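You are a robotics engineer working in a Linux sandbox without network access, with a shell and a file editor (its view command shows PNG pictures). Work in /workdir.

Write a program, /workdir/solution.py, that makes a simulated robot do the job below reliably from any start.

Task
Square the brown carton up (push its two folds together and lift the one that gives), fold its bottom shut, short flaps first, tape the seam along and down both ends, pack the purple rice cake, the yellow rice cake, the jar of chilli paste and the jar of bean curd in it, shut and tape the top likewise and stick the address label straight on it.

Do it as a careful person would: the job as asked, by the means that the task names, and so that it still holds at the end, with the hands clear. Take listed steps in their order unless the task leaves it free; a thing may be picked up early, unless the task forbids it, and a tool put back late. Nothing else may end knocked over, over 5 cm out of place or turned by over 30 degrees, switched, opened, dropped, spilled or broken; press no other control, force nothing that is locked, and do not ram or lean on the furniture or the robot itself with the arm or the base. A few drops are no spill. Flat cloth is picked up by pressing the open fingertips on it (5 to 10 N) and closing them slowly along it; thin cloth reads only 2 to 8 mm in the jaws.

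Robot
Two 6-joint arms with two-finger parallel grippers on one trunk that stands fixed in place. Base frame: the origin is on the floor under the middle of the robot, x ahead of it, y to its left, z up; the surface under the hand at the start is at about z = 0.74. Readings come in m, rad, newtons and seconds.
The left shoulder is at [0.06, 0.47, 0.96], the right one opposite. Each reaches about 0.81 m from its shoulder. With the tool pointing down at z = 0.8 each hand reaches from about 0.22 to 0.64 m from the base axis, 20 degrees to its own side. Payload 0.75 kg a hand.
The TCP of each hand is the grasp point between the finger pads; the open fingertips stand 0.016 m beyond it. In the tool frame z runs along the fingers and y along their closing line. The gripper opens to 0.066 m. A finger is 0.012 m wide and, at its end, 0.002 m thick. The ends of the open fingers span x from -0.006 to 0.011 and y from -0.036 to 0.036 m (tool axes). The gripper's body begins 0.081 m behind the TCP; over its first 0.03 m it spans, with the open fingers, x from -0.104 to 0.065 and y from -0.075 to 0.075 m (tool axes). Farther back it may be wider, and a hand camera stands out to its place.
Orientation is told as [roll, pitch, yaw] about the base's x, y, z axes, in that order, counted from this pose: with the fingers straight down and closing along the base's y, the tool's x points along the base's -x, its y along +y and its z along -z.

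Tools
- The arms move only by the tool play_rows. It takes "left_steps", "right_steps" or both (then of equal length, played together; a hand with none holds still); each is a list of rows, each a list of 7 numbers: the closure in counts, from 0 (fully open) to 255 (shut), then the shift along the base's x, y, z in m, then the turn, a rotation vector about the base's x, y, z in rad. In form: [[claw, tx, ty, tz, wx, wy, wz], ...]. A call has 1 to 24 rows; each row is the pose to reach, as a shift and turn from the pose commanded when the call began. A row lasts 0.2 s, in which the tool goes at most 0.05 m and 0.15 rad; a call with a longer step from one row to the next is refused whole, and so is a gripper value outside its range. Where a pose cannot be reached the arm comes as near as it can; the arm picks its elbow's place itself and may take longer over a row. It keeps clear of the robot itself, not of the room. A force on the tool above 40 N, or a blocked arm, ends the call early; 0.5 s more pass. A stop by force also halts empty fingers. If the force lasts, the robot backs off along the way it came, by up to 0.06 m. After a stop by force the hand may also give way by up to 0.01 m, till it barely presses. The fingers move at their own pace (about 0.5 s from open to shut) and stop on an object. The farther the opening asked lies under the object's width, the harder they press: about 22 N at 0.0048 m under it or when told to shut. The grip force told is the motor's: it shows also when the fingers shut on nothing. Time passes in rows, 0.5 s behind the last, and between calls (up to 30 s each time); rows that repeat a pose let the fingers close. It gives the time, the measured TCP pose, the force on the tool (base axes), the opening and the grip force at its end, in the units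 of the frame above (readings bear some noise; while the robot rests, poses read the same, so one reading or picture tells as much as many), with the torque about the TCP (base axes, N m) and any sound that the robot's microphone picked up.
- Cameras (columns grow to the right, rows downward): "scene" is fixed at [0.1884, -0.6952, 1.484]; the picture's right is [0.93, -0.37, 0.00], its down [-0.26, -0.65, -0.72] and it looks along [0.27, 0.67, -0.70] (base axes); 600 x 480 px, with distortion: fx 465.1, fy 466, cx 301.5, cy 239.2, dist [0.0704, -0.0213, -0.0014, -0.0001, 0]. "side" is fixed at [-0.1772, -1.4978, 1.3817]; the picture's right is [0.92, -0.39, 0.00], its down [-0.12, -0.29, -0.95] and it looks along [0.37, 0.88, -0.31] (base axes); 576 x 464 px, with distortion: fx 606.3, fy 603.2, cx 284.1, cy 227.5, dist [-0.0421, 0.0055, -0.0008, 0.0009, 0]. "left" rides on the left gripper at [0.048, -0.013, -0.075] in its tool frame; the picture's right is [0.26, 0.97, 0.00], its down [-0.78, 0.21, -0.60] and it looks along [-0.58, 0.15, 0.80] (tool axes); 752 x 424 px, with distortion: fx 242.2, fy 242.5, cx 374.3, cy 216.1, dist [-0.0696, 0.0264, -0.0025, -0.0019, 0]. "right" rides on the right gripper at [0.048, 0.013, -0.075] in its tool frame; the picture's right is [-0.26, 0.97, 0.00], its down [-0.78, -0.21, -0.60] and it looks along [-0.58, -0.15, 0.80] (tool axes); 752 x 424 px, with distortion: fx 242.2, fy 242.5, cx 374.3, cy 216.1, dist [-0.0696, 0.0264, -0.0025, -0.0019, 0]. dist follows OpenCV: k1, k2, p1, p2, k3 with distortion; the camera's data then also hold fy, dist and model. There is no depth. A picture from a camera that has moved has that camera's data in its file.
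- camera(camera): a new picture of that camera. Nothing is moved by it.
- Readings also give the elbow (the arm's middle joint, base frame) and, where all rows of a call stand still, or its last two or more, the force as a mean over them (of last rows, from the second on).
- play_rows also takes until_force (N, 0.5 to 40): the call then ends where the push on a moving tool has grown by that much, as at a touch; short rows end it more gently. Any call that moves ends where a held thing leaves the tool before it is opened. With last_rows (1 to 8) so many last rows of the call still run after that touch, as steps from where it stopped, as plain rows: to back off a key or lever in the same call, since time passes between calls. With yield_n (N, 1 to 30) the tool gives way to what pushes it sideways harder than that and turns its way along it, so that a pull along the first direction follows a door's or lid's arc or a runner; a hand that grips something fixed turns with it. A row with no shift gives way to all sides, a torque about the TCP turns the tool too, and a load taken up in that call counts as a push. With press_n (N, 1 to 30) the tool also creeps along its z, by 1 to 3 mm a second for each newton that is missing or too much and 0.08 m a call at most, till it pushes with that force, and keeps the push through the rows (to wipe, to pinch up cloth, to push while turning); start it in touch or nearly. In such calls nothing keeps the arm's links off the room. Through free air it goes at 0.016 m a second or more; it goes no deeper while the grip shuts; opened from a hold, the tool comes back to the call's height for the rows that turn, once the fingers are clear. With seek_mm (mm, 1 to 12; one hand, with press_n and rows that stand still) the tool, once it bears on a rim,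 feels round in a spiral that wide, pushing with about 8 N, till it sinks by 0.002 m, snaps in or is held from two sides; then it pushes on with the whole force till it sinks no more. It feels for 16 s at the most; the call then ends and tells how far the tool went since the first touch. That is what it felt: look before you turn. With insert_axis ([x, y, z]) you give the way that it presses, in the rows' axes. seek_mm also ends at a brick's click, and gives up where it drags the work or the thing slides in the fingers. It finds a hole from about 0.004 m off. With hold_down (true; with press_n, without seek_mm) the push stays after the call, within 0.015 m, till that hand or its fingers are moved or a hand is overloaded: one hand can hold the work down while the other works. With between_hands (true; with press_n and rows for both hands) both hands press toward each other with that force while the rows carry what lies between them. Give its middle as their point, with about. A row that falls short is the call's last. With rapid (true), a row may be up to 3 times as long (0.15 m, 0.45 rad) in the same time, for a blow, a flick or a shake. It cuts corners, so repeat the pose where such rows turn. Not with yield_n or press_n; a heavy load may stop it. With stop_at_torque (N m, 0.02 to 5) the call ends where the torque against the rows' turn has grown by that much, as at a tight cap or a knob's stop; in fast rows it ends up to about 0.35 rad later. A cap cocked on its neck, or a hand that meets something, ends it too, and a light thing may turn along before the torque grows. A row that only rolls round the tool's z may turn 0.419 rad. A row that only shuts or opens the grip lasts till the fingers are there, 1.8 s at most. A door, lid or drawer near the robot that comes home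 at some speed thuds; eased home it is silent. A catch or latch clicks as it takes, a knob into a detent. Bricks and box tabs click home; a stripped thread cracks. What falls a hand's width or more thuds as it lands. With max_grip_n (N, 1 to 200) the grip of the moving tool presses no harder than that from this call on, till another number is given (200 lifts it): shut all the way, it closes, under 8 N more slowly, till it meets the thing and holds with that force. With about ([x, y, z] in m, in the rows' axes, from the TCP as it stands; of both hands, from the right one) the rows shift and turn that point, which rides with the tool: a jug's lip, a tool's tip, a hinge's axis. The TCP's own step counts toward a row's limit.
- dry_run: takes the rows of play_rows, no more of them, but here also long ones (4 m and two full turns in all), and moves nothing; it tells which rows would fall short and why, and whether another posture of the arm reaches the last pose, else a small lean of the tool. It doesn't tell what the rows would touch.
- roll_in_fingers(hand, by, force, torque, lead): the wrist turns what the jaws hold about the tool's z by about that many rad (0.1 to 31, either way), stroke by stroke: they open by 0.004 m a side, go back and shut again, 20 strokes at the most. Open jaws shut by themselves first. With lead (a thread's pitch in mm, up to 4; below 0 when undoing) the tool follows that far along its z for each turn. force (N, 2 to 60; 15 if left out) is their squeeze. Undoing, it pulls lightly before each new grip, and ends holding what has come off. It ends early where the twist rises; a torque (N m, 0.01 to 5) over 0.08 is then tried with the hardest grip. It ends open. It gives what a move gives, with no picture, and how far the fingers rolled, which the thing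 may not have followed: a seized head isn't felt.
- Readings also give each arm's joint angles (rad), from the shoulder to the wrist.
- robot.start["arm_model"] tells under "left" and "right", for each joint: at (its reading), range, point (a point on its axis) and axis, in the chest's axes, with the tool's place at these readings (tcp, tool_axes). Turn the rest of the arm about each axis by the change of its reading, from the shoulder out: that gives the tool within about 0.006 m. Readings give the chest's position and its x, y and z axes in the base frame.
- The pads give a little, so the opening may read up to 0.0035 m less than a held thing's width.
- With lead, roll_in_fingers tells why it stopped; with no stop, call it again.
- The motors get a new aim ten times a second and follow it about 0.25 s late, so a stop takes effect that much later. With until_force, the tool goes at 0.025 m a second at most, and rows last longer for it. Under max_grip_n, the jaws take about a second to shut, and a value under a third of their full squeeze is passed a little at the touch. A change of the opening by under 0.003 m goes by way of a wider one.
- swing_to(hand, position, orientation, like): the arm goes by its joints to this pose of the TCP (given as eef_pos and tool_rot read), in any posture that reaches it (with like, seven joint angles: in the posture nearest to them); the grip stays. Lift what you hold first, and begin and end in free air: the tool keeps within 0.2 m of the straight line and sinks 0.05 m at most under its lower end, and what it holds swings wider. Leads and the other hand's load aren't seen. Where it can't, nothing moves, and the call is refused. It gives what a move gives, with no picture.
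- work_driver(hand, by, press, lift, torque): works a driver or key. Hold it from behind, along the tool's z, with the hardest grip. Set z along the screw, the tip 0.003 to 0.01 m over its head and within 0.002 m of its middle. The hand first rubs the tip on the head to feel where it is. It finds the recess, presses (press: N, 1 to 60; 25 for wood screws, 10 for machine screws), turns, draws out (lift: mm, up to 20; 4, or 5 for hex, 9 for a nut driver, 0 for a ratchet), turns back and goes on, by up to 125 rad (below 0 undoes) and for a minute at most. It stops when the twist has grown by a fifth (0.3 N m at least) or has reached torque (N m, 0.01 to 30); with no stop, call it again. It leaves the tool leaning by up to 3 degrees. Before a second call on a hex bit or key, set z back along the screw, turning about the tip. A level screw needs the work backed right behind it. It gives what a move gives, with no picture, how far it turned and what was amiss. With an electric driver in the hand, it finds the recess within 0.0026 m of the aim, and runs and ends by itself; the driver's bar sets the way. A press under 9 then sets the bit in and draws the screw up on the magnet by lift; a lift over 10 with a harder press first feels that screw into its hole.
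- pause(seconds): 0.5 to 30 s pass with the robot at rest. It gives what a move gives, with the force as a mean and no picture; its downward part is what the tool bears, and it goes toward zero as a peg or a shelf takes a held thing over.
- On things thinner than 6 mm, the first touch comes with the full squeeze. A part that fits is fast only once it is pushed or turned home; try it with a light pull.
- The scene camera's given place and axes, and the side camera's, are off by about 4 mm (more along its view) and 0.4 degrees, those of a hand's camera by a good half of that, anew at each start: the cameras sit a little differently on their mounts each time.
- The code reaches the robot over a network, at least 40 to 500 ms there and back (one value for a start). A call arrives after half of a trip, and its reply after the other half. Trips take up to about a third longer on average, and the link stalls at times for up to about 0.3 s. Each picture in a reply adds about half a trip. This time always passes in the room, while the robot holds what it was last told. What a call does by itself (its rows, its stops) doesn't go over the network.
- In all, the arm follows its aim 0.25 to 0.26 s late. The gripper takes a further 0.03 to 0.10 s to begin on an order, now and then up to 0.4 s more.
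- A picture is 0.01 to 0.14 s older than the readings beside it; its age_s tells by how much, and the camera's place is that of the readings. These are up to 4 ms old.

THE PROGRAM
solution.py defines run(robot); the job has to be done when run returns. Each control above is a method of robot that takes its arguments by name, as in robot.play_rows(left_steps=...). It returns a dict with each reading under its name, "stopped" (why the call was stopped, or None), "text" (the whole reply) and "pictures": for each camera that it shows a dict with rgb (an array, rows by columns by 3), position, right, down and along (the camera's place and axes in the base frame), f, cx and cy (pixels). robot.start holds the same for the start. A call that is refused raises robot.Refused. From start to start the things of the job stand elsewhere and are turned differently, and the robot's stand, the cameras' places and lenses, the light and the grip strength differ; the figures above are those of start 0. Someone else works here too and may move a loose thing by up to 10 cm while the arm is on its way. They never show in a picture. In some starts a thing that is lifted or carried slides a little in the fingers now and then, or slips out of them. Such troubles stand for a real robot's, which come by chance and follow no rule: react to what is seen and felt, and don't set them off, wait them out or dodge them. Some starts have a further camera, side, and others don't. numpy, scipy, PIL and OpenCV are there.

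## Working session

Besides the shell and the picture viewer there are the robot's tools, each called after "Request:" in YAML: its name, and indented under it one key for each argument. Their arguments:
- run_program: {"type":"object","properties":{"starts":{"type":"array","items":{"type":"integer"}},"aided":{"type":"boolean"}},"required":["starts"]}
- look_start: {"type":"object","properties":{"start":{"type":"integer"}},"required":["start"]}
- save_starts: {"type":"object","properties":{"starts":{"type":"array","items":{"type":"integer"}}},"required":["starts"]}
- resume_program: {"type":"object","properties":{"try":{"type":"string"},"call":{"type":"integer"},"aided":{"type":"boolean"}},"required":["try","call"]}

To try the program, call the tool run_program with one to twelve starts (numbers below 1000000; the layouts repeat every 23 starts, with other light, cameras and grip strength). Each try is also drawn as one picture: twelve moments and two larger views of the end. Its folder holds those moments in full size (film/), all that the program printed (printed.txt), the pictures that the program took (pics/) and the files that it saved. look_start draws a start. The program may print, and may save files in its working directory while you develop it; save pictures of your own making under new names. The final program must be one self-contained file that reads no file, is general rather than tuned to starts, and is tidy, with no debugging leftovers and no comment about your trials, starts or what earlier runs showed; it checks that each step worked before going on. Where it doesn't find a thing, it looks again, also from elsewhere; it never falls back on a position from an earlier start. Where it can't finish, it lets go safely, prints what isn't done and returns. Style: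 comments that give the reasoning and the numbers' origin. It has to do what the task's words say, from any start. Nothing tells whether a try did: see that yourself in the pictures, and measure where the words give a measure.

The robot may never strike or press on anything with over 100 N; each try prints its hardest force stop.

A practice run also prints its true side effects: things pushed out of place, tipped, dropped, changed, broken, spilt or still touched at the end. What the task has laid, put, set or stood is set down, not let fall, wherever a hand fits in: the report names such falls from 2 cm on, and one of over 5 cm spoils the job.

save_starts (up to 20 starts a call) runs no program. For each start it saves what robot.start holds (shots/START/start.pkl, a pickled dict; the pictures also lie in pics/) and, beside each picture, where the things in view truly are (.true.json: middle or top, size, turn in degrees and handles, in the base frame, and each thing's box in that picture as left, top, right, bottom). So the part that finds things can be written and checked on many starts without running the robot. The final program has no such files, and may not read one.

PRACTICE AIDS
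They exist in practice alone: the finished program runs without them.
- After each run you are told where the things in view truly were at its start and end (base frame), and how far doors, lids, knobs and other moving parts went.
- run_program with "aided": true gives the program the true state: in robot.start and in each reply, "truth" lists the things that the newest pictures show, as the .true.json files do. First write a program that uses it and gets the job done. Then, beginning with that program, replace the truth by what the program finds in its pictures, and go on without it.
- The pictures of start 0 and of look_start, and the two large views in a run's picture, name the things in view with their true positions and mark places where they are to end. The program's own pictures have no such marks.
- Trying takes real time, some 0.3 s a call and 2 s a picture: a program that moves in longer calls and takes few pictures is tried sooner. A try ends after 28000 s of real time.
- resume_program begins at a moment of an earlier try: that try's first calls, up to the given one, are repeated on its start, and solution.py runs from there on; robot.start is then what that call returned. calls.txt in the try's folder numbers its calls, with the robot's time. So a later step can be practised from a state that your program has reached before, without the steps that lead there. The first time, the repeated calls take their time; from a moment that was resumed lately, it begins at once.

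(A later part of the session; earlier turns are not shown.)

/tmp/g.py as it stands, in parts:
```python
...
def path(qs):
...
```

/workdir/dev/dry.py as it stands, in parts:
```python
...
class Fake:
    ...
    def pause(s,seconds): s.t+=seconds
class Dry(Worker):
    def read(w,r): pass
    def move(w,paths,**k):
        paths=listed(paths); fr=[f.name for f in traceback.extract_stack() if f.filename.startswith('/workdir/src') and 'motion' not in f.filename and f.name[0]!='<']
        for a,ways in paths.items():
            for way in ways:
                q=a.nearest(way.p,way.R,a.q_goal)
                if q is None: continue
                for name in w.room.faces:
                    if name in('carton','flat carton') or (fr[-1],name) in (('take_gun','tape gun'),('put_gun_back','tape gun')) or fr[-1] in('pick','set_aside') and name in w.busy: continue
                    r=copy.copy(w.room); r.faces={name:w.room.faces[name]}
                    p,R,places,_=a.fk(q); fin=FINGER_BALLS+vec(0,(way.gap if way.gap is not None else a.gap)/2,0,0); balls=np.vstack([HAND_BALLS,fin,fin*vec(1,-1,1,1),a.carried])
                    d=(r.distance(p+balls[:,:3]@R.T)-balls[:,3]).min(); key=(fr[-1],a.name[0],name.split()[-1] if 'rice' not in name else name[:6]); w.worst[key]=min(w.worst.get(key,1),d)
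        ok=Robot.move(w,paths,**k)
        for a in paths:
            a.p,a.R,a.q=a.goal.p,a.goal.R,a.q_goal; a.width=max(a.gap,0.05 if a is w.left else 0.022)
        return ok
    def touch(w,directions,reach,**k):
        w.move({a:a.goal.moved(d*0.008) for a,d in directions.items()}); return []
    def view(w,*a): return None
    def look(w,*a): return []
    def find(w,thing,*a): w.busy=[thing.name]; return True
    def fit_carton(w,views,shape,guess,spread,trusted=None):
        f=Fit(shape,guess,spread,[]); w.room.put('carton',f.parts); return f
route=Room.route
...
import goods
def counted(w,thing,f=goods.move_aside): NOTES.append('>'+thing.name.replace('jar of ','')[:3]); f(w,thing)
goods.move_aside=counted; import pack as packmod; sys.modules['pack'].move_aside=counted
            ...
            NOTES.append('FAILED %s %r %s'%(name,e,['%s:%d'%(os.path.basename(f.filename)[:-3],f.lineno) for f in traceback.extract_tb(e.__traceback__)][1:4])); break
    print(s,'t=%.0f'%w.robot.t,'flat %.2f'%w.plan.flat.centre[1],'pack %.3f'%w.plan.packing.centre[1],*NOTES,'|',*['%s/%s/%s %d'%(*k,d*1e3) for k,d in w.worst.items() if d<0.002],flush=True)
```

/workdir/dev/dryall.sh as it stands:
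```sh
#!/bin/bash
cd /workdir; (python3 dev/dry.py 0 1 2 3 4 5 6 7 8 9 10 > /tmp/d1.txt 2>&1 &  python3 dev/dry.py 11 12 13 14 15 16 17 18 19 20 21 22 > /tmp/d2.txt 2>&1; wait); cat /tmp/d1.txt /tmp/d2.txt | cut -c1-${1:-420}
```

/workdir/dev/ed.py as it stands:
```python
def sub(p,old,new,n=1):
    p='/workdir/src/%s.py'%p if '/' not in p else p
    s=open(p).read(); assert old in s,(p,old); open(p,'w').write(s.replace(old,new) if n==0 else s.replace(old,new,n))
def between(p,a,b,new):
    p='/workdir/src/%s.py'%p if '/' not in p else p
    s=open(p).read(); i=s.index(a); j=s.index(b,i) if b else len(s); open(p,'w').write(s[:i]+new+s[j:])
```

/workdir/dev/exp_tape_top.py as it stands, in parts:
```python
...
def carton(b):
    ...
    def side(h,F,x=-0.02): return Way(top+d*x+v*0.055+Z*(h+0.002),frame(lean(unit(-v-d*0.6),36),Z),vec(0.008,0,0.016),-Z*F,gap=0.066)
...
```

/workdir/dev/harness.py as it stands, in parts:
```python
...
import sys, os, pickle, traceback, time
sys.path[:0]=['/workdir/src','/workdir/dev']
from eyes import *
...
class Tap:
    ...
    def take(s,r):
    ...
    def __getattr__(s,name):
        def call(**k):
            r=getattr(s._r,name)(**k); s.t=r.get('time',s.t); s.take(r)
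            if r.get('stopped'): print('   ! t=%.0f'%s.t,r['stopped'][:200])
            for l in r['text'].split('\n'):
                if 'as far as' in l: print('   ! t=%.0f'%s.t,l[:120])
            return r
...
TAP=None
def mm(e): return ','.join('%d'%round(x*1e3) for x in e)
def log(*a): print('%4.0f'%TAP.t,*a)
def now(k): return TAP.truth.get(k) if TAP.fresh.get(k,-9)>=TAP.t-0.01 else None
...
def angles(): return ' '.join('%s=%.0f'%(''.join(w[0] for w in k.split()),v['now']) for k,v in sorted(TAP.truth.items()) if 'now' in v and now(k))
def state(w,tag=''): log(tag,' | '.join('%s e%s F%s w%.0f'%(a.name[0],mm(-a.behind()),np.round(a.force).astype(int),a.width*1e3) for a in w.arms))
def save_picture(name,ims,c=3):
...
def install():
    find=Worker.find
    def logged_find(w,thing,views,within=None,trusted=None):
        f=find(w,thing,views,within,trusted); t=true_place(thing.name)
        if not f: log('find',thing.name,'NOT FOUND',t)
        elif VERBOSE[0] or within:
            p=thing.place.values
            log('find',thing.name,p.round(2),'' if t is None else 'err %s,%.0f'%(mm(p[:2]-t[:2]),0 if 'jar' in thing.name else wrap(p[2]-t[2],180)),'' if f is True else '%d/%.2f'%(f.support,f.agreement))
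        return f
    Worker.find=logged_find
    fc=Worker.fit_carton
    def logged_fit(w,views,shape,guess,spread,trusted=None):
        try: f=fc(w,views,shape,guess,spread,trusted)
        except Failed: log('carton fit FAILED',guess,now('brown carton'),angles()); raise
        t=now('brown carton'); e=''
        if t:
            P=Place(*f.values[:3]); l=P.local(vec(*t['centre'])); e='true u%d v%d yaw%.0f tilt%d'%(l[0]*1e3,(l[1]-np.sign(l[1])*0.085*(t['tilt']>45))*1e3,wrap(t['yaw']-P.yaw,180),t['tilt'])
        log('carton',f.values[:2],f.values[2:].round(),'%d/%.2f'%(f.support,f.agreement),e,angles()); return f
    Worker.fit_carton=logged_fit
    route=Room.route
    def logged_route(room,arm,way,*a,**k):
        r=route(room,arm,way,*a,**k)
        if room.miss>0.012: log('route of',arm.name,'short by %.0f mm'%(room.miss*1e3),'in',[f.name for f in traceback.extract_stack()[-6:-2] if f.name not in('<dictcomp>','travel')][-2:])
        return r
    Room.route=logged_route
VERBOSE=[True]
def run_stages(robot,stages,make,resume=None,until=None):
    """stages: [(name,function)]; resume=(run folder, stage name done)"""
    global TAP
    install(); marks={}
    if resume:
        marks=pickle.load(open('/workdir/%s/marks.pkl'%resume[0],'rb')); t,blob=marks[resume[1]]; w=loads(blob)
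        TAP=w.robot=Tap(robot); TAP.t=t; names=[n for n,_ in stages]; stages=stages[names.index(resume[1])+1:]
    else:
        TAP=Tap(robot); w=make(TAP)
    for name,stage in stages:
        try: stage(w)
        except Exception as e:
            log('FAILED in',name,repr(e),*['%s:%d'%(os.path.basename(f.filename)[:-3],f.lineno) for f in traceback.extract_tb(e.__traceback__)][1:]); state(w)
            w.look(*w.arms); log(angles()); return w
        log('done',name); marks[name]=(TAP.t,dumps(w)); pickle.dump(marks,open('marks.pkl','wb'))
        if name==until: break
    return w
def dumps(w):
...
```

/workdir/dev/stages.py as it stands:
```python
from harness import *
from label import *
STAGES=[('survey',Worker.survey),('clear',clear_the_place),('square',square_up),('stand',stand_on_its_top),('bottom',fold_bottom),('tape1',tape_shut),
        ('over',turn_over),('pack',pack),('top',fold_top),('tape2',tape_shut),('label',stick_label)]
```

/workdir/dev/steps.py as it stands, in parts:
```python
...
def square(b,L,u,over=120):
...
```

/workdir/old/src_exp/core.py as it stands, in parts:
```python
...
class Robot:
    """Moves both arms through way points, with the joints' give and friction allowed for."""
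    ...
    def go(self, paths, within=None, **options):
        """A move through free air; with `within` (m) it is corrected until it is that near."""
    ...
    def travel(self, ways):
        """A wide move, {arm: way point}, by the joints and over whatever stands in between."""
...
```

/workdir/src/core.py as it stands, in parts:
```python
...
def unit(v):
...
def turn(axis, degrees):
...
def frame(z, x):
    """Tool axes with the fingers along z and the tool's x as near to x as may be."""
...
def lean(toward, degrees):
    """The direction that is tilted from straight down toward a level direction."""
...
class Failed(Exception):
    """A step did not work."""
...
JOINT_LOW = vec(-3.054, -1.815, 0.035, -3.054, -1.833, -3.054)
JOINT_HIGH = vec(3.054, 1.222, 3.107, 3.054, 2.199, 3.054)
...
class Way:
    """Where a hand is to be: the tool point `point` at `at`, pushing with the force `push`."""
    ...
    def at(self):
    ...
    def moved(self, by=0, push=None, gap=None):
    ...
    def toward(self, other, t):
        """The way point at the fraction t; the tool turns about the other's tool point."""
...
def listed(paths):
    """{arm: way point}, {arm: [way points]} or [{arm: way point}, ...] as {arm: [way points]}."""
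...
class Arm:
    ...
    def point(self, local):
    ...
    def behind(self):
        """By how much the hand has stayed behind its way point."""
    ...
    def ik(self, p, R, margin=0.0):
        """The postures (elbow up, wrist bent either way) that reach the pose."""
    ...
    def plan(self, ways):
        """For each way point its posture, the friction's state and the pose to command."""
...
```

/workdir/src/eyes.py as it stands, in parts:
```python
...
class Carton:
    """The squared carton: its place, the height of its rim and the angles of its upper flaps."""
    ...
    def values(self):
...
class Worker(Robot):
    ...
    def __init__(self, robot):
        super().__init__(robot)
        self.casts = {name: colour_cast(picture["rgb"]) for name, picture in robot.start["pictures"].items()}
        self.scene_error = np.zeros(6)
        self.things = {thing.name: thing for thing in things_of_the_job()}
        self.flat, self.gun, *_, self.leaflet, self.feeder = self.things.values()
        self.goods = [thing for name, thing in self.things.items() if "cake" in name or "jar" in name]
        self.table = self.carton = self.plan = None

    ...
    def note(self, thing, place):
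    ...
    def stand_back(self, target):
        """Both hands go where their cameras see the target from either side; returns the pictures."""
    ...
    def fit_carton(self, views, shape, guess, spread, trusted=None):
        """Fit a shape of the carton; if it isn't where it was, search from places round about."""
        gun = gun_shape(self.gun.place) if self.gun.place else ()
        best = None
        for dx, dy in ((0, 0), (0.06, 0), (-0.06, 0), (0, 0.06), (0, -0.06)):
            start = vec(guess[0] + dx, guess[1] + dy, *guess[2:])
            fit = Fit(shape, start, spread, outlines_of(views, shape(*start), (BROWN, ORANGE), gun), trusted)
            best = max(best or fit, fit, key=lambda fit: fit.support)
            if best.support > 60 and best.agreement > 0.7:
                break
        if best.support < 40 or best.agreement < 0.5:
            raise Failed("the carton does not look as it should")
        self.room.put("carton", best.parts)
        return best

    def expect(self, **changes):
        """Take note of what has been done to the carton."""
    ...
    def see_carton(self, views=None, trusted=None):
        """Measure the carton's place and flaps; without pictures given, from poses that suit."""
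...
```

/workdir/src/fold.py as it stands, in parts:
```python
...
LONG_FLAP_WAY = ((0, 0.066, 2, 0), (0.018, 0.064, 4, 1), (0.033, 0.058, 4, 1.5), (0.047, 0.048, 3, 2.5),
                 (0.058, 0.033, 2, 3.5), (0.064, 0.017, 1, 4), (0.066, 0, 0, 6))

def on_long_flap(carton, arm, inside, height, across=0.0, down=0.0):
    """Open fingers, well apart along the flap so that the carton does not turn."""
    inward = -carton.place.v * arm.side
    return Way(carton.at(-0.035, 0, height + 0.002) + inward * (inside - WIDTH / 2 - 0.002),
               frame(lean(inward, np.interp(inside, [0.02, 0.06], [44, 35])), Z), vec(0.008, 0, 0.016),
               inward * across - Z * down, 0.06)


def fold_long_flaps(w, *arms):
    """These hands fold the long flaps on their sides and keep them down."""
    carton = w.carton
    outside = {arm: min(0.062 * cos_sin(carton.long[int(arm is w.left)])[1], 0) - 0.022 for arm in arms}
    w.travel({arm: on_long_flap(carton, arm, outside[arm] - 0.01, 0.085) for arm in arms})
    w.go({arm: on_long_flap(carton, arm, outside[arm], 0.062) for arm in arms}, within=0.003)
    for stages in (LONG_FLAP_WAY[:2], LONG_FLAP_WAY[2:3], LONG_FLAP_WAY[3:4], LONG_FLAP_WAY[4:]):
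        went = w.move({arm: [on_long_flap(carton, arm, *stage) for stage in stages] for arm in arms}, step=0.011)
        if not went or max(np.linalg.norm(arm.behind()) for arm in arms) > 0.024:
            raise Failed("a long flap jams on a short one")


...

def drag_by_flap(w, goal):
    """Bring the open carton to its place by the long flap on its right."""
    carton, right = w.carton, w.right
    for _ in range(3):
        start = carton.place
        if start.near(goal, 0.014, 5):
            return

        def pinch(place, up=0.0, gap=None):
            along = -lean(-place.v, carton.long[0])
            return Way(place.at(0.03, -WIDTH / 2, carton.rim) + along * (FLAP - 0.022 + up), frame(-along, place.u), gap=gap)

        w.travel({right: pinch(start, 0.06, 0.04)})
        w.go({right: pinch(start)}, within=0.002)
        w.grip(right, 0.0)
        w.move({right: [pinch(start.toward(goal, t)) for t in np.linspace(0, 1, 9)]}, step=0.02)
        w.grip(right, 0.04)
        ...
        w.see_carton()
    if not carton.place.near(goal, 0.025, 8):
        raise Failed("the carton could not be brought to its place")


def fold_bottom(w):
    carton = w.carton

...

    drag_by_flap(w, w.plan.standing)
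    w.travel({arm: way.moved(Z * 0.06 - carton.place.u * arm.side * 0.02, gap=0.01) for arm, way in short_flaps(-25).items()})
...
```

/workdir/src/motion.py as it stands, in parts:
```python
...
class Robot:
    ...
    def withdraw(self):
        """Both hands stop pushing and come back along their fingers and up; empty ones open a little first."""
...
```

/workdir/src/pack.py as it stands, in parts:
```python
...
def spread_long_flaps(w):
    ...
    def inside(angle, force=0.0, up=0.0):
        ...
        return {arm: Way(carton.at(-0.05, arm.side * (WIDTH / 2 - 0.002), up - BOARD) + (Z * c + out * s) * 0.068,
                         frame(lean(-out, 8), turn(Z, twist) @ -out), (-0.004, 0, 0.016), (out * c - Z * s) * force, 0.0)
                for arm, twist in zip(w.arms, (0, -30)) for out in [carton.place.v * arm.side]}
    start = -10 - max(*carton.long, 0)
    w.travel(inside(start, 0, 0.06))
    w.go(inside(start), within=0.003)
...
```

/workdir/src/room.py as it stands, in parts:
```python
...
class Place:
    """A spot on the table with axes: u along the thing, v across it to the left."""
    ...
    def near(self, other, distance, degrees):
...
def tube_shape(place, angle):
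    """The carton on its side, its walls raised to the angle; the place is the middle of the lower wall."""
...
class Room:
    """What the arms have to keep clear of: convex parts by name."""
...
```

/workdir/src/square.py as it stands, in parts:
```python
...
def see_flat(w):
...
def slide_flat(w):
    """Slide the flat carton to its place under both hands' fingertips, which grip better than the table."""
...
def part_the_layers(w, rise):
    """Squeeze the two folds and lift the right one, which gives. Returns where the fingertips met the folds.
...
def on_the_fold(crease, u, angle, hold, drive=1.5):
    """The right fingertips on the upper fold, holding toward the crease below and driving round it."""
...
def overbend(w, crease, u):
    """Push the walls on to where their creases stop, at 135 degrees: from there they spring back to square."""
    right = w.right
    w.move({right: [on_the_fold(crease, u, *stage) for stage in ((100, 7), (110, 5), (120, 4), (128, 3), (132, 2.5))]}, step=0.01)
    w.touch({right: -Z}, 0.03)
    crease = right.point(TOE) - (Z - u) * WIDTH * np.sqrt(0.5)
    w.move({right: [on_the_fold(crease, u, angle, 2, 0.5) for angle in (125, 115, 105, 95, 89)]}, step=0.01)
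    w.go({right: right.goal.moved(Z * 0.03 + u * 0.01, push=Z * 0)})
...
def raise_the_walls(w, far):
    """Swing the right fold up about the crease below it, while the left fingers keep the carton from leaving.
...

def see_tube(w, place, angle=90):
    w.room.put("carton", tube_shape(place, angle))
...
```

Request:
run_program:
  starts: [16,0]
  aided: true

```text
start 16: the program ran to its end; ended at 156 s after 116 calls; force stops 0; side effects: none; picture: runs/068_start16/film.png
truly, at the start (base frame, m): brown carton middle [0.41, -0.015, 0.742], turned -90.0 degrees; purple rice cake middle [0.335, 0.185, 0.758], turned -87.0 degrees; brown carton inside top [0.36, -0.015, 0.828], turned -90.0 degrees; yellow rice cake middle [0.302, 0.298, 0.758], turned -35.0 degrees; jar of chilli paste middle [0.42, 0.278, 0.769], turned 174.0 degrees; jar of bean curd middle [0.616, 0.156, 0.769], turned 180.0 degrees; address label middle [0.515, 0.285, 0.815], turned -90.0 degrees; brown carton left bottom flap middle [0.315, 0.02, 0.749], turned to 0.0 degrees (shut 90.0, open 0.0); brown carton front bottom flap middle [0.311, -0.015, 0.742], turned to 0.0 degrees (shut 90.0, open 0.0); brown carton left wall middle [0.41, 0.02, 0.749], turned to 2.0 degrees (shut 90.0, open 0.0); brown carton back bottom flap middle [0.311, -0.185, 0.752], turned to 0.0 degrees (shut 90.0, open 0.0); brown carton back wall middle [0.41, -0.185, 0.752], turned to 178.0 degrees (shut 90.0, open 0.0); brown carton left top flap middle [0.505, 0.02, 0.749], turned to 0.0 degrees (shut 90.0, open 0.0); brown carton front top flap middle [0.509, -0.015, 0.742], turned to 0.0 degrees (shut 90.0, open 0.0); brown carton right bottom flap middle [0.315, -0.22, 0.745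], turned to -0.0 degrees (shut 90.0, open 0.0); brown carton right wall middle [0.41, -0.22, 0.745], turned to 2.0 degrees (shut 90.0, open 0.0)
truly, at the end (base frame, m): brown carton middle [0.463, -0.163, 0.742], turned -87.0 degrees; purple rice cake middle [0.362, 0.402, 0.758], turned -122.0 degrees; brown carton inside top [0.414, -0.165, 0.828], turned -87.0 degrees; yellow rice cake middle [0.302, 0.298, 0.758], turned -35.0 degrees; jar of chilli paste middle [0.42, 0.278, 0.769], turned 174.0 degrees; jar of bean curd middle [0.616, 0.156, 0.769], turned 180.0 degrees; address label middle [0.515, 0.285, 0.815], turned -90.0 degrees; brown carton back bottom flap middle [0.367, -0.216, 0.909], turned to -0.4 degrees (shut 90.0, open 0.0); brown carton back wall middle [0.466, -0.211, 0.909], turned to 106.5 degrees (shut 90.0, open 0.0); brown carton left bottom flap middle [0.363, -0.071, 0.825], turned to 1.5 degrees (shut 90.0, open 0.0); brown carton right bottom flap middle [0.376, -0.313, 0.825], turned to 0.0 degrees (shut 90.0, open 0.0); brown carton back top flap middle [0.564, -0.206, 0.908], turned to 0.2 degrees (shut 90.0, open 0.0); brown carton left wall middle [0.458, -0.065, 0.826], turned to 73.5 degrees (shut 90.0, open 0.0); brown carton right wall middle [0.471, -0.309, 0.825], turned to 73.5 degrees (shut 90.0, open 0.0); brown carton front bottom flap middle [0.364, -0.168, 0.743], turned to 1.1 degrees (shut 90.0, open 0.0); brown carton left top flap middle [0.553, -0.06, 0.826], turned to 0.0 degrees (shut 90.0, open 0.0)
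truly, parts that move: brown carton left bottom flap turns from 90 (shut) to 0 (open) degrees: 0 at the start, 0 to 1.6 on the way, 1.5 at the end; brown carton front bottom flap turns from 90 (shut) to 0 (open) degrees: 0 at the start, 0 to 1.1 on the way, 1.1 at the end; brown carton left wall turns from 90 (shut) to 0 (open) degrees: 2 at the start, 2 to 135 on the way, 73.5 at the end; brown carton back bottom flap turns from 90 (shut) to 0 (open) degrees: 0 at the start, -1.5 to 0 on the way, -0.4 at the end; brown carton back wall turns from 90 (shut) to 0 (open) degrees: 178 at the start, 45 to 178 on the way, 106.5 at the end; brown carton left top flap turns from 90 (shut) to 0 (open) degrees: 0 at the start, 0 to 0 on the way, 0 at the end; brown carton front top flap turns from 90 (shut) to 0 (open) degrees: 0 at the start, 0 to 0.1 on the way, 0 at the end; brown carton right bottom flap turns from 90 (shut) to 0 (open) degrees: -0 at the start, -0 to 0.1 on the way, 0 at the end
   5 find flat carton [  0.41  -0.1  -88.61] err 2,2,1 799/0.91
   5 find tape gun [ 0.43 -0.42 11.51] err 6,10,2 454/0.92
   5 find purple rice cake [0.32 0.17 4.74] err -10,-18,2 777/0.98
   5 find yellow rice cake [ 0.29  0.27 53.83] err -11,-29,-1 685/0.93
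   5 find jar of chilli paste [ 0.42  0.29 -1.02] err 0,9,0 292/0.98
   5 find jar of bean curd [0.62 0.17 2.12] err 8,10,0 232/1.00
   5 find leaflet [ 0.83 -0.06  0.  ]  
   5 find label feeder [0.51 0.3  2.04] err -5,17,2 455/0.78
   5 done survey
  17 find purple rice cake [0.33 0.18 3.3 ] err -2,-8,0 133/0.92
  33 done clear
  46 find flat carton [  0.44  -0.08 -89.43] err 0,5,1 443/0.99
  49 find flat carton [  0.45  -0.09 -89.55] err 3,1,0 452/0.95
 100 carton [ 0.44  -0.132] [-90.  82.] 294/0.94 true u0 v2 yaw-0 tilt0 bbf=0 btf=0 bw=99 lbf=0 ltf=0 lw=81 rbf=0 rtf=0 rw=81
 100 done square
 124 carton [ 0.411 -0.174] [-86. -19.   2.  -5. -29.] 211/0.51 true u-7 v52 yaw-1 tilt0 bbf=-0 btf=0 bw=106 fbf=1 lbf=2 ltf=0 lw=74 rbf=0 rw=74
 124 done stand
 139 carton [ 0.41  -0.175] [-87. -25.   4.  -5. -47.] 214/0.53 true u-8 v53 yaw-0 tilt0 bbf=-0 btf=0 bw=106 fbf=1 lbf=2 ltf=0 lw=74 rbf=0 rw=74
 153 carton fit FAILED [  0.39   -0.08  -90.    -25.407   3.661  -5.219 -46.833] {'name': 'brown carton', 'centre': [0.463, -0.163, 0.742], 'size': [0.24, 0.111, 0.004], 'yaw': -87.0, 'tilt': 0, 'foot_top_z': [0.74, 0.743]} bbf=-0 btf=0 bw=106 fbf=1 lbf=2 ltf=0 lw=74 rbf=0 rw=74
 153 FAILED in bottom Failed('the carton does not look as it should') fold:86 fold:75 eyes:262 harness:48 eyes:248
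 153  l e-1,-1,7 F[ 1 -1  0] w66 | r e0,1,0 F[1 2 1] w66
 153 bbf=-0 btf=0 bw=106 fbf=1 lbf=2 ltf=0 lw=74 rbf=0 rw=74

start 0: the program ran to its end; ended at 305 s after 225 calls; force stops 0; side effects: pc carton back bottom is still touched; pc carton front bottom is still touched; picture: runs/068_start0/film.png
truly, at the start (base frame, m): brown carton middle [0.426, -0.101, 0.742], turned -90.0 degrees; purple rice cake middle [0.363, 0.127, 0.758], turned -103.0 degrees; brown carton inside top [0.376, -0.101, 0.828], turned -90.0 degrees; yellow rice cake middle [0.367, 0.222, 0.758], turned -82.0 degrees; jar of chilli paste middle [0.335, 0.339, 0.769], turned -65.0 degrees; jar of bean curd middle [0.529, 0.121, 0.769], turned 94.0 degrees; address label middle [0.617, 0.247, 0.815], turned -68.0 degrees; brown carton left bottom flap middle [0.331, -0.066, 0.749], turned to 0.0 degrees (shut 90.0, open 0.0); brown carton front bottom flap middle [0.327, -0.101, 0.742], turned to 0.0 degrees (shut 90.0, open 0.0); label feeder middle [0.641, 0.257, 0.777], turned -68.0 degrees; brown carton left wall middle [0.426, -0.066, 0.749], turned to 2.0 degrees (shut 90.0, open 0.0); brown carton back bottom flap middle [0.327, -0.271, 0.752], turned to 0.0 degrees (shut 90.0, open 0.0); brown carton right bottom flap middle [0.331, -0.306, 0.745], turned to -0.0 degrees (shut 90.0, open 0.0); brown carton back wall middle [0.426, -0.271, 0.752], turned to 178.0 degrees (shut 90.0, open 0.0); brown carton left top flap middle [0.521, -0.065, 0.749], turned to 0.0 degrees (shut 90.0, open 0.0); brown carton front top flap middle [0.525, -0.101, 0.742], turned to 0.0 degrees (shut 90.0, open 0.0)
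truly, at the end (base frame, m): brown carton middle [0.34, -0.141, 0.881], turned -34.0 degrees; purple rice cake middle [0.441, 0.357, 0.758], turned -151.0 degrees; brown carton inside top [0.388, -0.069, 0.931], turned -34.0 degrees; yellow rice cake middle [0.367, 0.222, 0.758], turned -82.0 degrees; jar of chilli paste middle [0.335, 0.339, 0.769], turned -65.0 degrees; jar of bean curd middle [0.538, 0.381, 0.769], turned 89.0 degrees; address label middle [0.617, 0.247, 0.815], turned -68.0 degrees; brown carton front bottom flap middle [0.352, -0.122, 0.974], turned to 30.5 degrees (shut 90.0, open 0.0); brown carton back bottom flap middle [0.431, -0.016, 0.976], turned to 26.1 degrees (shut 90.0, open 0.0); brown carton left bottom flap middle [0.324, -0.028, 0.931], turned to 92.5 degrees (shut 90.0, open 0.0); brown carton back wall middle [0.442, 0.0, 0.881], turned to 92.3 degrees (shut 90.0, open 0.0); brown carton right bottom flap middle [0.457, -0.113, 0.931], turned to 92.8 degrees (shut 90.0, open 0.0); brown carton left wall middle [0.289, -0.002, 0.881], turned to 87.7 degrees (shut 90.0, open 0.0); brown carton right wall middle [0.492, -0.138, 0.881], turned to 87.7 degrees (shut 90.0, open 0.0); brown carton front top flap middle [0.34, -0.141, 0.783], turned to 0.2 degrees (shut 90.0, open 0.0); brown carton back top flap middle [0.441, -0.001, 0.783], turned to 1.1 degrees (shut 90.0, open 0.0)
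truly, parts that move: brown carton left bottom flap turns from 90 (shut) to 0 (open) degrees: 0 at the start, -0.2 to 153.4 on the way, 92.5 at the end; brown carton front bottom flap turns from 90 (shut) to 0 (open) degrees: 0 at the start, -1.9 to 30.5 on the way, 30.5 at the end; brown carton left wall turns from 90 (shut) to 0 (open) degrees: 2 at the start, 2 to 135 on the way, 87.7 at the end; brown carton back bottom flap turns from 90 (shut) to 0 (open) degrees: 0 at the start, -1.5 to 26.1 on the way, 26.1 at the end; brown carton right bottom flap turns from 90 (shut) to 0 (open) degrees: -0 at the start, -0.9 to 154.1 on the way, 92.8 at the end; brown carton back wall turns from 90 (shut) to 0 (open) degrees: 178 at the start, 45 to 178 on the way, 92.3 at the end; brown carton left top flap turns from 90 (shut) to 0 (open) degrees: 0 at the start, 0 to 0.1 on the way, 0.1 at the end; brown carton front top flap turns from 90 (shut) to 0 (open) degrees: 0 at the start, 0 to 0.9 on the way, 0.2 at the end
   5 find flat carton [  0.43  -0.18 -90.4 ] err 4,9,-0 955/0.96
   5 find tape gun [ 0.45 -0.48  7.95] err -1,-8,-0 445/0.90
   5 find purple rice cake [  0.37   0.14 -13.32] err 4,15,-0 659/1.00
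   5 find yellow rice cake [0.36 0.23 8.45] err -3,9,0 675/0.97
   5 find jar of chilli paste [ 0.34  0.34 -2.44] err 2,0,0 249/1.00
   5 find jar of bean curd [0.53 0.14 1.59] err 6,18,0 135/1.00
   5 find leaflet [ 0.71 -0.17  8.  ]  
   5 find label feeder [ 0.61  0.25 22.16] err -12,7,0 436/0.93
   5 done survey
  18 find purple rice cake [  0.36   0.13 -12.27] err 0,7,1 145/1.00
  35 find jar of bean curd [0.53 0.12 1.27] err 0,1,0 76/0.99
  50 done clear
  63 find flat carton [  0.44  -0.14 -88.66] err 0,7,-1 420/0.99
  67 find flat carton [  0.44  -0.14 -88.42] err 0,5,-0 419/0.94
 102 find flat carton [  0.44  -0.13 -90.01] err 1,7,-0 422/0.99
 105 find flat carton [  0.44  -0.13 -89.68] err 2,5,0 422/0.94
 138 find flat carton [  0.44  -0.17 -89.16] err 1,9,-0 431/0.99
 151 find flat carton [  0.44  -0.14 -89.08] err 1,7,-0 417/0.99
 155 find flat carton [  0.44  -0.14 -88.92] err 2,6,0 422/0.94
 206 carton [ 0.444 -0.134] [-91.  85.] 304/0.83 true u1 v1 yaw1 tilt0 bbf=0 btf=0 bw=95 lbf=0 ltf=0 lw=85 rbf=0 rtf=0 rw=85
 206 done square
 228 carton [ 0.402 -0.089] [-88.  -5.  -1.  -4.  -2.] 398/0.92 true u-14 v-3 yaw-0 tilt90 bbf=0 bw=95 fbf=0 lbf=2 ltf=0 lw=85 rbf=0 rtf=0 rw=85
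 228 done stand
 241 carton [ 0.397 -0.084] [-91.  -4.  -2.  -6.  -1.] 355/0.86 true u-15 v-4 yaw-0 tilt90 bbf=0 bw=95 fbf=-1 lbf=2 ltf=0 lw=85 rbf=0 rtf=0 rw=85
 270 carton [ 0.398 -0.086] [-91.  90.  90.  -3.  -3.] 449/0.95 true u-3 v-4 yaw-0 tilt90 bbf=-2 bw=92 fbf=-2 lbf=100 ltf=0 lw=88 rbf=100 rtf=0 rw=88
 288 carton [ 0.389 -0.07 ] [-34.  90.  90.  -2.  -3.] 364/0.95 true u0 v0 yaw2 tilt90 bbf=-1 bw=92 fbf=-1 ftf=0 lbf=95 ltf=0 lw=88 rbf=95 rw=88
 304 FAILED in bottom Failed('the right hand cannot reach [ 0.328 -0.097  0.995]') fold:96 fold:44 motion:29 core:226
 304  l e9,6,0 F[1 8 0] w60 | r e-2,1,-1 F[-5 -7  0] w60
 304 bbf=26 btf=1 bw=92 fbf=30 ftf=0 lbf=92 lw=88 rbf=93 rw=88
```

```bash
cd /workdir; python3 dev/show.py 068_16; python3 dev/show.py 068_0; ls runs/068_start16 runs/068_start16/film; head -c 1500 runs/068_start16/calls.txt
```

```text
000s 000l 000r 000_side 002l 003r 005l 006r 007s 010l 031s 032l 033r 035s 036l 037r 090s 091l 092r 106s 107l 108r 119s 120l 121r 130s 131l 132r 133s 134l 135r
000s 000l 000r 000_side 002l 003r 006l 007r 008s 011l 024l 044s 045l 046r 048s 049l 050r 088s 089l 090r 092s 093l 094r 129s 130l 131r 139s 140l 141r 143s 144l 145r 194s 195l 196r 206s 207l 208r 217s 218l 219r 228s 229l 230r 242s 243l 244r 254s 255l 256r
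runs/068_start16:
calls.txt
film
film.png
marks.pkl
pics
printed.txt
solution.py

runs/068_start16/film:
00_0s.png
01_23s.png
02_37s.png
03_49s.png
04_61s.png
05_78s.png
06_91s.png
07_107s.png
08_124s.png
09_139s.png
10_148s.png
11_156s.png
1 2.1 s play_rows
2 2.1 s camera
3 2.3 s camera
4 4.6 s play_rows
5 4.7 s camera
6 4.9 s camera
7 5.0 s camera
8 16.8 s play_rows
9 16.8 s camera
10 18.2 s play_rows
11 19.0 s play_rows
12 19.9 s play_rows
13 21.3 s play_rows
14 22.6 s play_rows
15 23.9 s play_rows
16 28.7 s play_rows
17 30.3 s play_rows
18 31.6 s play_rows
19 32.8 s play_rows
20 37.3 s play_rows
21 38.4 s play_rows
22 39.5 s play_rows
23 41.3 s play_rows
24 42.3 s play_rows
25 45.6 s play_rows
26 45.7 s camera
27 45.9 s camera
28 46.0 s camera
29 49.2 s play_rows
30 49.3 s camera
31 49.5 s camera
32 49.7 s camera
33 51.8 s play_rows
34 52.6 s play_rows
35 53.4 s play_rows
36 54.2 s play_rows
37 55.0 s play_rows
38 55.8 s play_rows
39 56.6 s play_rows
40 57.4 s play_rows
41 58.2 s play_rows
42 59.0 s play_rows
43 59.8 s play_rows
44 60.6 s play_rows
45 61.4 s play_rows
46 62.1 s play_rows
47 62.9 s play_rows
48 63.7 s play_rows
49 64.5 s play_rows
50 65.3 s play_rows
51 66.1 s play_rows
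52 66.9 s play_rows
53 67.7 s play_rows
54 68.5 s play_rows
55 69.5 s play_rows
56 70.7 s play_rows
57 71.7 s play_rows
58 72.7 s play_rows
59 73.6 s play_rows
60 74.8 s play_rows
61 76.2 s play_rows
62 77.6 s play_rows
63 79.0 s play_rows
64 80.0 s play_rows
65 81.2 s play_rows
66 82.4 s play_rows
67 83.8 s play_rows
68 84.6 s play_rows
69 87.2 s play_rows
70 90.6 s play_rows
71 91.4 s play_rows
72 92.2 s play_rows
73 93.0 s play_rows
74 96.5 s play_rows
75 97.5 s play_rows
76 100.4 s play_rows
77 100.4 s camera
78 100.6 s ca
```

View /workdir/runs/068_start16/film.png

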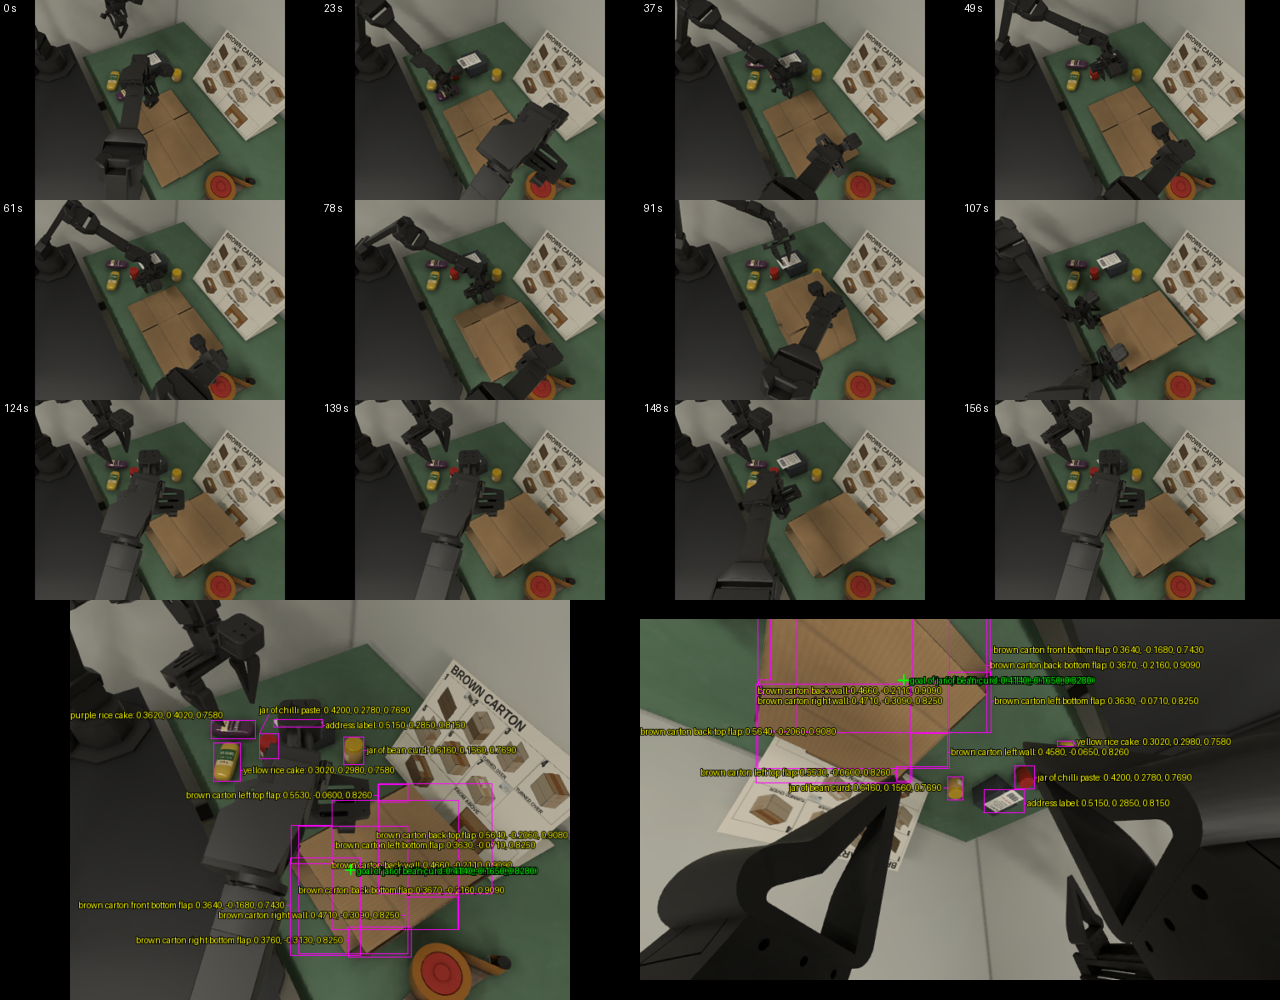

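```bash
cd /workdir; python3 - <<'E'
import sys; sys.path.insert(0,'/workdir/dev')
from ed import *
H='/workdir/dev/harness.py'
sub(H,"def log(*a): print('%4.0f'%TAP.t,*a)","""def trace(*a):
    with open('trace.txt','a') as f: print('%4.0f'%TAP.t,*a,file=f)
def log(*a): print('%4.0f'%TAP.t,*a); trace(*a)
def caller():
    f=[f for f in traceback.extract_stack() if '/src/' in f.filename and 'motion' not in f.filename and f.name[0]!='<'][-1]; return '%s:%d'%(f.name,f.lineno)""")
sub(H,"def state(w,tag=''): log(tag,' | '.join('%s e%s F%s w%.0f'%(a.name[0],mm(-a.behind()),np.round(a.force).astype(int),a.width*1e3) for a in w.arms))",
"def state(w,tag='',to=log,arms=None): to(tag,' | '.join('%s p%s e%s F%s w%.0f'%(a.name[0],','.join('%.1f'%x for x in a.point(a.goal.point)*1e3),mm(-a.behind()),mm(a.force/1e3),a.width*1e3) for a in arms or w.arms))")
sub(H,"""        if not f: log('find',thing.name,'NOT FOUND',t)
        elif VERBOSE[0] or within:
            p=thing.place.values
            log('find',""","""        if not f: log('find',thing.name,'NOT FOUND',t)
        else:
            p=thing.place.values
            (log if t is not None and np.linalg.norm(p[:2]-t[:2])>(0.012 if within else 0.035) else trace)('find',""")
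sub(H,"log('carton',f.values[:2]","(log if f.agreement<0.75 else trace)('carton',f.values[:2]")
sub(H,"    route=Room.route\n","""    move=Robot.move
    def logged_move(w,paths,**k):
        try: return move(w,paths,**k)
        finally: state(w,'#%d %s'%(TAP.calls,caller()),trace,list(listed(paths)))
    Robot.move=logged_move
    init=Failed.__init__
    def logged_init(e,*a):
        init(e,*a)
        if 'cannot reach' not in a[0]: log('(%s) %s'%(caller(),a[0]))
    Failed.__init__=logged_init
    route=Room.route
""")
sub(H,"r=getattr(s._r,name)(**k); s.t=r.get('time',s.t); s.take(r)","r=getattr(s._r,name)(**k); s.t=r.get('time',s.t); s.take(r); s.calls+=1")
sub(H,"print('   ! t=%.0f'%s.t,r['stopped'][:200])","log('!',caller(),r['stopped'][:200])")
sub(H,"print('   ! t=%.0f'%s.t,l[:120])","trace('!',caller(),l[:120])")
sub(H,"log('done',name); marks[name]=(TAP.t,dumps(w))","trace('done',name); print('%s@%d'%(name,TAP.calls),end=' '); marks[name]=((TAP.t,TAP.calls),dumps(w))")
sub(H,"TAP.t=t; names","TAP.t,TAP.calls=t; names")

sub('square','''    w.touch({right: -Z}, 0.03)
    crease = right''','''    w.touch({right: -Z}, 0.03)
    w.robot.pause(seconds=8)
    crease = right''')
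sub('square','"""Push the walls on to where their creases stop, at 135 degrees: from there they spring back to square."""','"""Push the walls on to where their creases stop, at 135 degrees: held there, they spring back to square."""')
between('square','def see_tube',None,'''def see_tube(w, views=None):
    """Measure the place and the walls' angle of the carton on its side."""
    place, angle = w.tube
    w.room.put("carton", tube_shape(place, angle))
    fit = w.fit_carton(views or w.stand_back(place.at(z=0.1)), lambda x, y, yaw, angle: tube_shape(Place(x, y, yaw), angle),
                       (*place.values, angle), (0.02, 0.02, 5, 10))
    w.tube = Place(*fit.values[:3]), fit.values[3]
    return w.tube


def square_up(w):
    for rise in (0.0045, 0.006, 0.003, 0.0075):
        slide_flat(w)
        try:
            _, far = part_the_layers(w, rise)
            break
        except Failed:
            w.withdraw()
            see_flat(w)
    else:
        raise Failed("the flat carton would not open")
    w.tube = raise_the_walls(w, far), 90
    w.note(w.flat, None)
    for _ in range(3):
        place, angle = see_tube(w)
        if angle > 78:
            return
        crease = place.at(LENGTH / 2, 0, 0.002)
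        touching = on_the_fold(crease, place.u, angle, 0, 0)
        w.travel({w.right: touching.moved(place.u * 0.02 + Z * 0.02, gap=0.03)})
        w.move({w.right: [on_the_fold(crease, place.u, between, 5) for between in np.linspace(angle, 92, 5)]}, step=0.01)
        w.tube = overbend(w, crease, place.u), 90
    raise Failed("the carton does not stay square")


def stand_on_its_top(w):
    """Lift the carton by both short bottom flaps; it swings down and is set on its top flaps."""
    end = w.plan.standing

    def pinch(place, v, height, pitch, gap=None, back=0.0):
        R = frame(lean(place.v, pitch), -place.v)
        return {arm: Way(place.at(-arm.side * LENGTH / 2, v, height) - R[:, 2] * back, R, gap=gap) for arm in w.arms}

    for _ in range(3):
        place, angle = w.tube
        start = place.moved(u=0.1 / np.tan(np.radians(angle)))
        # The fingers come in high, where the hands' cameras pass over the arms' plate.
        w.travel(pinch(start, -0.14, 0.2, 48, 0.05, 0.04))
        w.go([pinch(start, -0.119, 0.122, 48, back=0.045), pinch(start, -0.119, 0.122, 48), pinch(start, -0.119, 0.095, 48)], within=0.002)
        # A light grip lets the flaps turn between the pads.
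        w.move(pinch(start, -0.119, 0.095, 48, 0.0), hold=5, max_grip_n=3)
        w.move([pinch(start.toward(end, t), -0.119 * (1 - t), height, pitch)
                for t, height, pitch in ((0.1, 0.15, 48), (0.3, 0.22, 48), (0.7, 0.28, 40), (1, 0.29, 25), (1, 0.285, 11))], step=0.02)
        w.move(pinch(end, 0, 0.264, 11), step=0.01)
        w.move(pinch(end, 0, 0.264, 11, 0.03), hold=2, max_grip_n=200)
        w.go(pinch(end, 0, 0.264, 20, back=0.05))
        w.carton = Carton(end, UPSIDE_DOWN)
        w.expect()
        views = w.stand_back(w.carton.at())
        try:
            w.see_carton(views)
            return
        except Failed:
            see_tube(w, views)
    raise Failed("the carton could not be stood on its top")
''')
sub('eyes','self.table = self.carton = self.plan = None','self.table = self.plan = self.tube = self.carton = None')
sub('eyes','''            best = max(best or fit, fit, key=lambda fit: fit.support)
            if best.support > 60 and best.agreement > 0.7:
                break
        if best.support < 40 or best.agreement < 0.5:''','''            best = max(best or fit, fit, key=lambda fit: fit.support * fit.agreement)
            if best.support > 60 and best.agreement > 0.75:
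                break
        if best.support < 40 or best.agreement < 0.65:''')
sub('fold','''def drag_by_flap(w, goal):
    """Bring the open carton to its place by the long flap on its right."""''','''def drag_by_flap(w, goal, distance=0.015, degrees=5):
    """Bring the open carton this near to its place, by the long flap on its right."""''')
sub('fold','start.near(goal, 0.014, 5)','start.near(goal, distance, degrees)')
sub('fold','carton.place.near(goal, 0.025, 8)','carton.place.near(goal, distance + 0.01, degrees + 3)')
sub('fold','drag_by_flap(w, w.plan.standing)','drag_by_flap(w, w.plan.standing, 0.025, 10)')
E
cat > /tmp/t.py <<'E'
import sys; sys.path[:0]=['/workdir/dev','/workdir/src']
from dry import *
from fold import *
import core
core.JOINT_LOW[[3,5]]=-4; core.JOINT_HIGH[[3,5]]=4
w=Dry(Fake(16)); arm=w.right
for tw in (0,15,-15):
 print('twist',tw)
 for pl,rim in ((Place(0.39,-0.07,-35),UPSIDE_DOWN),(Place(0.39,-0.07,-25),UPSIDE_DOWN),(Place(0.4,-0.025,-27),UPRIGHT),(Place(0.4,-0.01,-37),UPRIGHT),(Place(0.38,-0.08,-44),UPRIGHT)):
    c=Carton(pl,rim); o=[]
    for st in ((-0.058,0.085),(-0.022,0.062),*[x[:2] for x in LONG_FLAP_WAY[::2]]):
        way=on_long_flap(c,arm,*st); way=Way(way.at,turn(Z,tw)@way.R,way.point); o+=[np.degrees(q[3:]).round().astype(int) for q in arm.ik(way.p,way.R) if q[4]>0]
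    print(pl.values,*o)
E
python3 /tmp/t.py
```

```text
twist 0
[  0.39  -0.07 -35.  ] [  2  30 177] [  2  24 177] [  2  24 177] [  2  28 178] [  1  33 178] [  1  28 178]
[  0.39  -0.07 -25.  ] [ 30  36 136] [ 32  29 136] [ 29  29 139] [ 23  31 147] [ 16  34 154] [ 18  30 152]
[  0.4    -0.025 -27.   ] [ 42  15 128] [ 52  11 119] [ 43  12 128] [ 27  16 146] [ 15  22 158] [ 18  18 155]
[  0.4   -0.01 -37.  ] [ -28   12 -146] [ -35    9 -140] [ -27   11 -148] [ -15   16 -161] [  -8   23 -168] [ -10   19 -166]
[  0.38  -0.08 -44.  ] [ -49   19 -117] [ -63   14 -105] [ -56   14 -113] [ -39   15 -132] [ -23   19 -148] [ -29   15 -142]
twist 15
[  0.39  -0.07 -35.  ] [ 31  37 134] [ 35  31 131] [ 33  31 132] [ 28  33 139] [ 21  37 145] [ 23  32 143]
[  0.39  -0.07 -25.  ] [ 43  49 109] [ 46  43 108] [ 44  42 111] [ 38  42 119] [ 30  43 127] [ 32  38 124]
[  0.4    -0.025 -27.   ] [57 30 97] [63 27 93] [59 27 98] [ 48  27 111] [ 35  30 125] [ 38  27 120]
[  0.4   -0.01 -37.  ] [ 42  16 128] [ 52  13 118] [ 45  15 125] [ 31  19 139] [ 20  25 150] [ 23  21 147]
[  0.38  -0.08 -44.  ] [ 19  12 158] [ 42   7 133] [ 38   8 137] [ 26  12 149] [ 16  18 158] [ 21  13 153]
twist -15
[  0.39  -0.07 -35.  ] [ -29   35 -138] [ -32   30 -134] [ -31   30 -136] [ -26   32 -142] [ -19   36 -148] [ -21   31 -145]
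[  0.39  -0.07 -25.  ] [   0   30 -180] [  -4   24 -175] [  -6   24 -173] [  -6   28 -171] [  -5   32 -171] [  -6   28 -170]
[  0.4    -0.025 -27.   ] [ -31   13 -143] [ -46   10 -127] [ -40   11 -133] [ -26   16 -146] [ -16   22 -156] [ -19   18 -153]
[  0.4   -0.01 -37.  ] [ -55   26 -104] [-61  23 -99] [ -56   24 -105] [ -44   25 -118] [ -30   29 -132] [ -33   26 -129]
[  0.38  -0.08 -44.  ] [-59  35 -92] [-66  30 -86] [-63  29 -90] [ -54   28 -101] [ -41   29 -115] [ -46   25 -109]
```

```bash
cd /workdir; python3 - <<'E'
import sys; sys.path.insert(0,'/workdir/dev')
from ed import *
between('fold','def on_long_flap','def fold_long_flaps','''def on_long_flap(carton, arm, inside, height, across=0.0, down=0.0):
    """Open fingers, well apart along the flap so that the carton does not turn.

    Each hand has that side up, and leans so far, as keeps its wrist's joints away from their ends."""
    inward = -carton.place.v * arm.side
    leans, corner = ((44, 35), HEEL) if arm.side > 0 else ((34, 28), TOE)
    return Way(carton.at(-0.035, 0, height + 0.002) + inward * (inside - WIDTH / 2 - 0.002),
               frame(lean(inward, np.interp(inside, [0.02, 0.06], leans)), Z * arm.side), corner, inward * across - Z * down, 0.06)


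''')
sub('pack','frame(lean(-out, 8), turn(Z, twist) @ -out)','frame(lean(unit(carton.place.u * 0.5 - out), 9), turn(Z, twist) @ -out)')
sub('pack','w.travel(inside(start, 0, 0.06))','w.travel(inside(start, 0, 0.045))')
D='/workdir/dev/dry.py'
sub(D,"""        f=Fit(shape,guess,spread,[]); w.room""","""        guess=vec(*guess); guess[:3]+=JOLT*RNG.choice([-1,1],3)*vec(0.009,0.009,4.5)*(not np.allclose(guess[:3],getattr(w,'last',0))); w.last=guess[:3].copy()
        f=Fit(shape,guess,spread,[]); w.room""")
sub(D,"class Dry(Worker):","JOLT=float(os.environ.get('JOLT',0)); RNG=np.random.default_rng()\nclass Dry(Worker):")
sub(D,"'|',*['%s/%s/%s %d'%(*k,d*1e3) for k,d in w.worst.items() if d<0.002]","'|',*['%s/%s/%s %d'%(*k,d*1e3) for k,d in w.worst.items() if d<-0.005]")
sub(D,"NOTES.append('>'+thing.name.replace('jar of ','')[:3]); ","")
E
export OMP_NUM_THREADS=1; time JOLT=1 dev/dryall.sh | grep -E "FAILED|route|\| [a-z]"
```

```text
0 t=601 flat -0.13 pack -0.025 FAILED tape2 Failed('the right hand cannot reach [0.179 0.141 1.009]') ['tape:145', 'tape:131', 'dry:39'] | stand_on_its_top/r/slab -10
2 t=243 flat -0.17 pack -0.080 FAILED tape1 Failed('the right hand cannot reach [ 0.583 -0.165  1.107]') ['tape:145', 'tape:122', 'dry:39'] | square_up/l/feeder -5 stand_on_its_top/l/slab -10
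5 t=738 flat -0.13 pack -0.025 route put_gun_back r 18 | stand_on_its_top/r/slab -10
6 t=760 flat -0.13 pack -0.025 route put_gun_back r 17 |
7 t=782 flat -0.13 pack -0.025 | stand_on_its_top/l/slab -10
8 t=268 flat -0.13 pack -0.025 FAILED tape1 Failed('the right hand cannot reach [ 0.609 -0.179  1.059]') ['tape:145', 'tape:116', 'motion:71'] | stand_on_its_top/l/slab -10
9 t=730 flat -0.13 pack -0.025 | stand_on_its_top/l/slab -10
10 t=782 flat -0.13 pack -0.025 | stand_on_its_top/l/slab -10
12 t=263 flat -0.18 pack -0.025 FAILED tape1 Failed('the right hand cannot reach [ 0.596 -0.155  1.079]') ['tape:145', 'tape:116', 'motion:71'] |
13 t=741 flat -0.07 pack -0.025 | part_the_layers/r/gun -11
14 t=251 flat -0.15 pack -0.025 FAILED tape1 Failed('the right hand cannot reach [ 0.609 -0.179  1.059]') ['tape:145', 'tape:116', 'motion:71'] | stand_on_its_top/r/slab -10
15 t=719 flat -0.12 pack -0.025 | stand_on_its_top/r/slab -10
17 t=713 flat -0.07 pack -0.025 | part_the_layers/r/gun -5
18 t=241 flat -0.13 pack -0.025 FAILED tape1 Failed('the right hand cannot reach [ 0.609 -0.179  1.059]') ['tape:145', 'tape:116', 'motion:71'] |
19 t=742 flat -0.13 pack -0.025 | part_the_layers/r/gun -5 stand_on_its_top/l/slab -10
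20 t=624 flat -0.07 pack -0.025 route put_gun_back r 34 FAILED tape2 Failed('the right hand cannot reach [ 0.187 -0.411  1.406]') ['tape:146', 'tape:56', 'motion:110'] | stand_on_its_top/l/slab -10
21 t=243 flat -0.13 pack -0.025 FAILED tape1 Failed('the right hand cannot reach [ 0.609 -0.179  1.059]') ['tape:145', 'tape:116', 'motion:71'] |
22 t=735 flat -0.13 pack -0.025 | stand_on_its_top/l/slab -10
real	2m22.472s
user	4m18.411s
sys	0m0.987s
```

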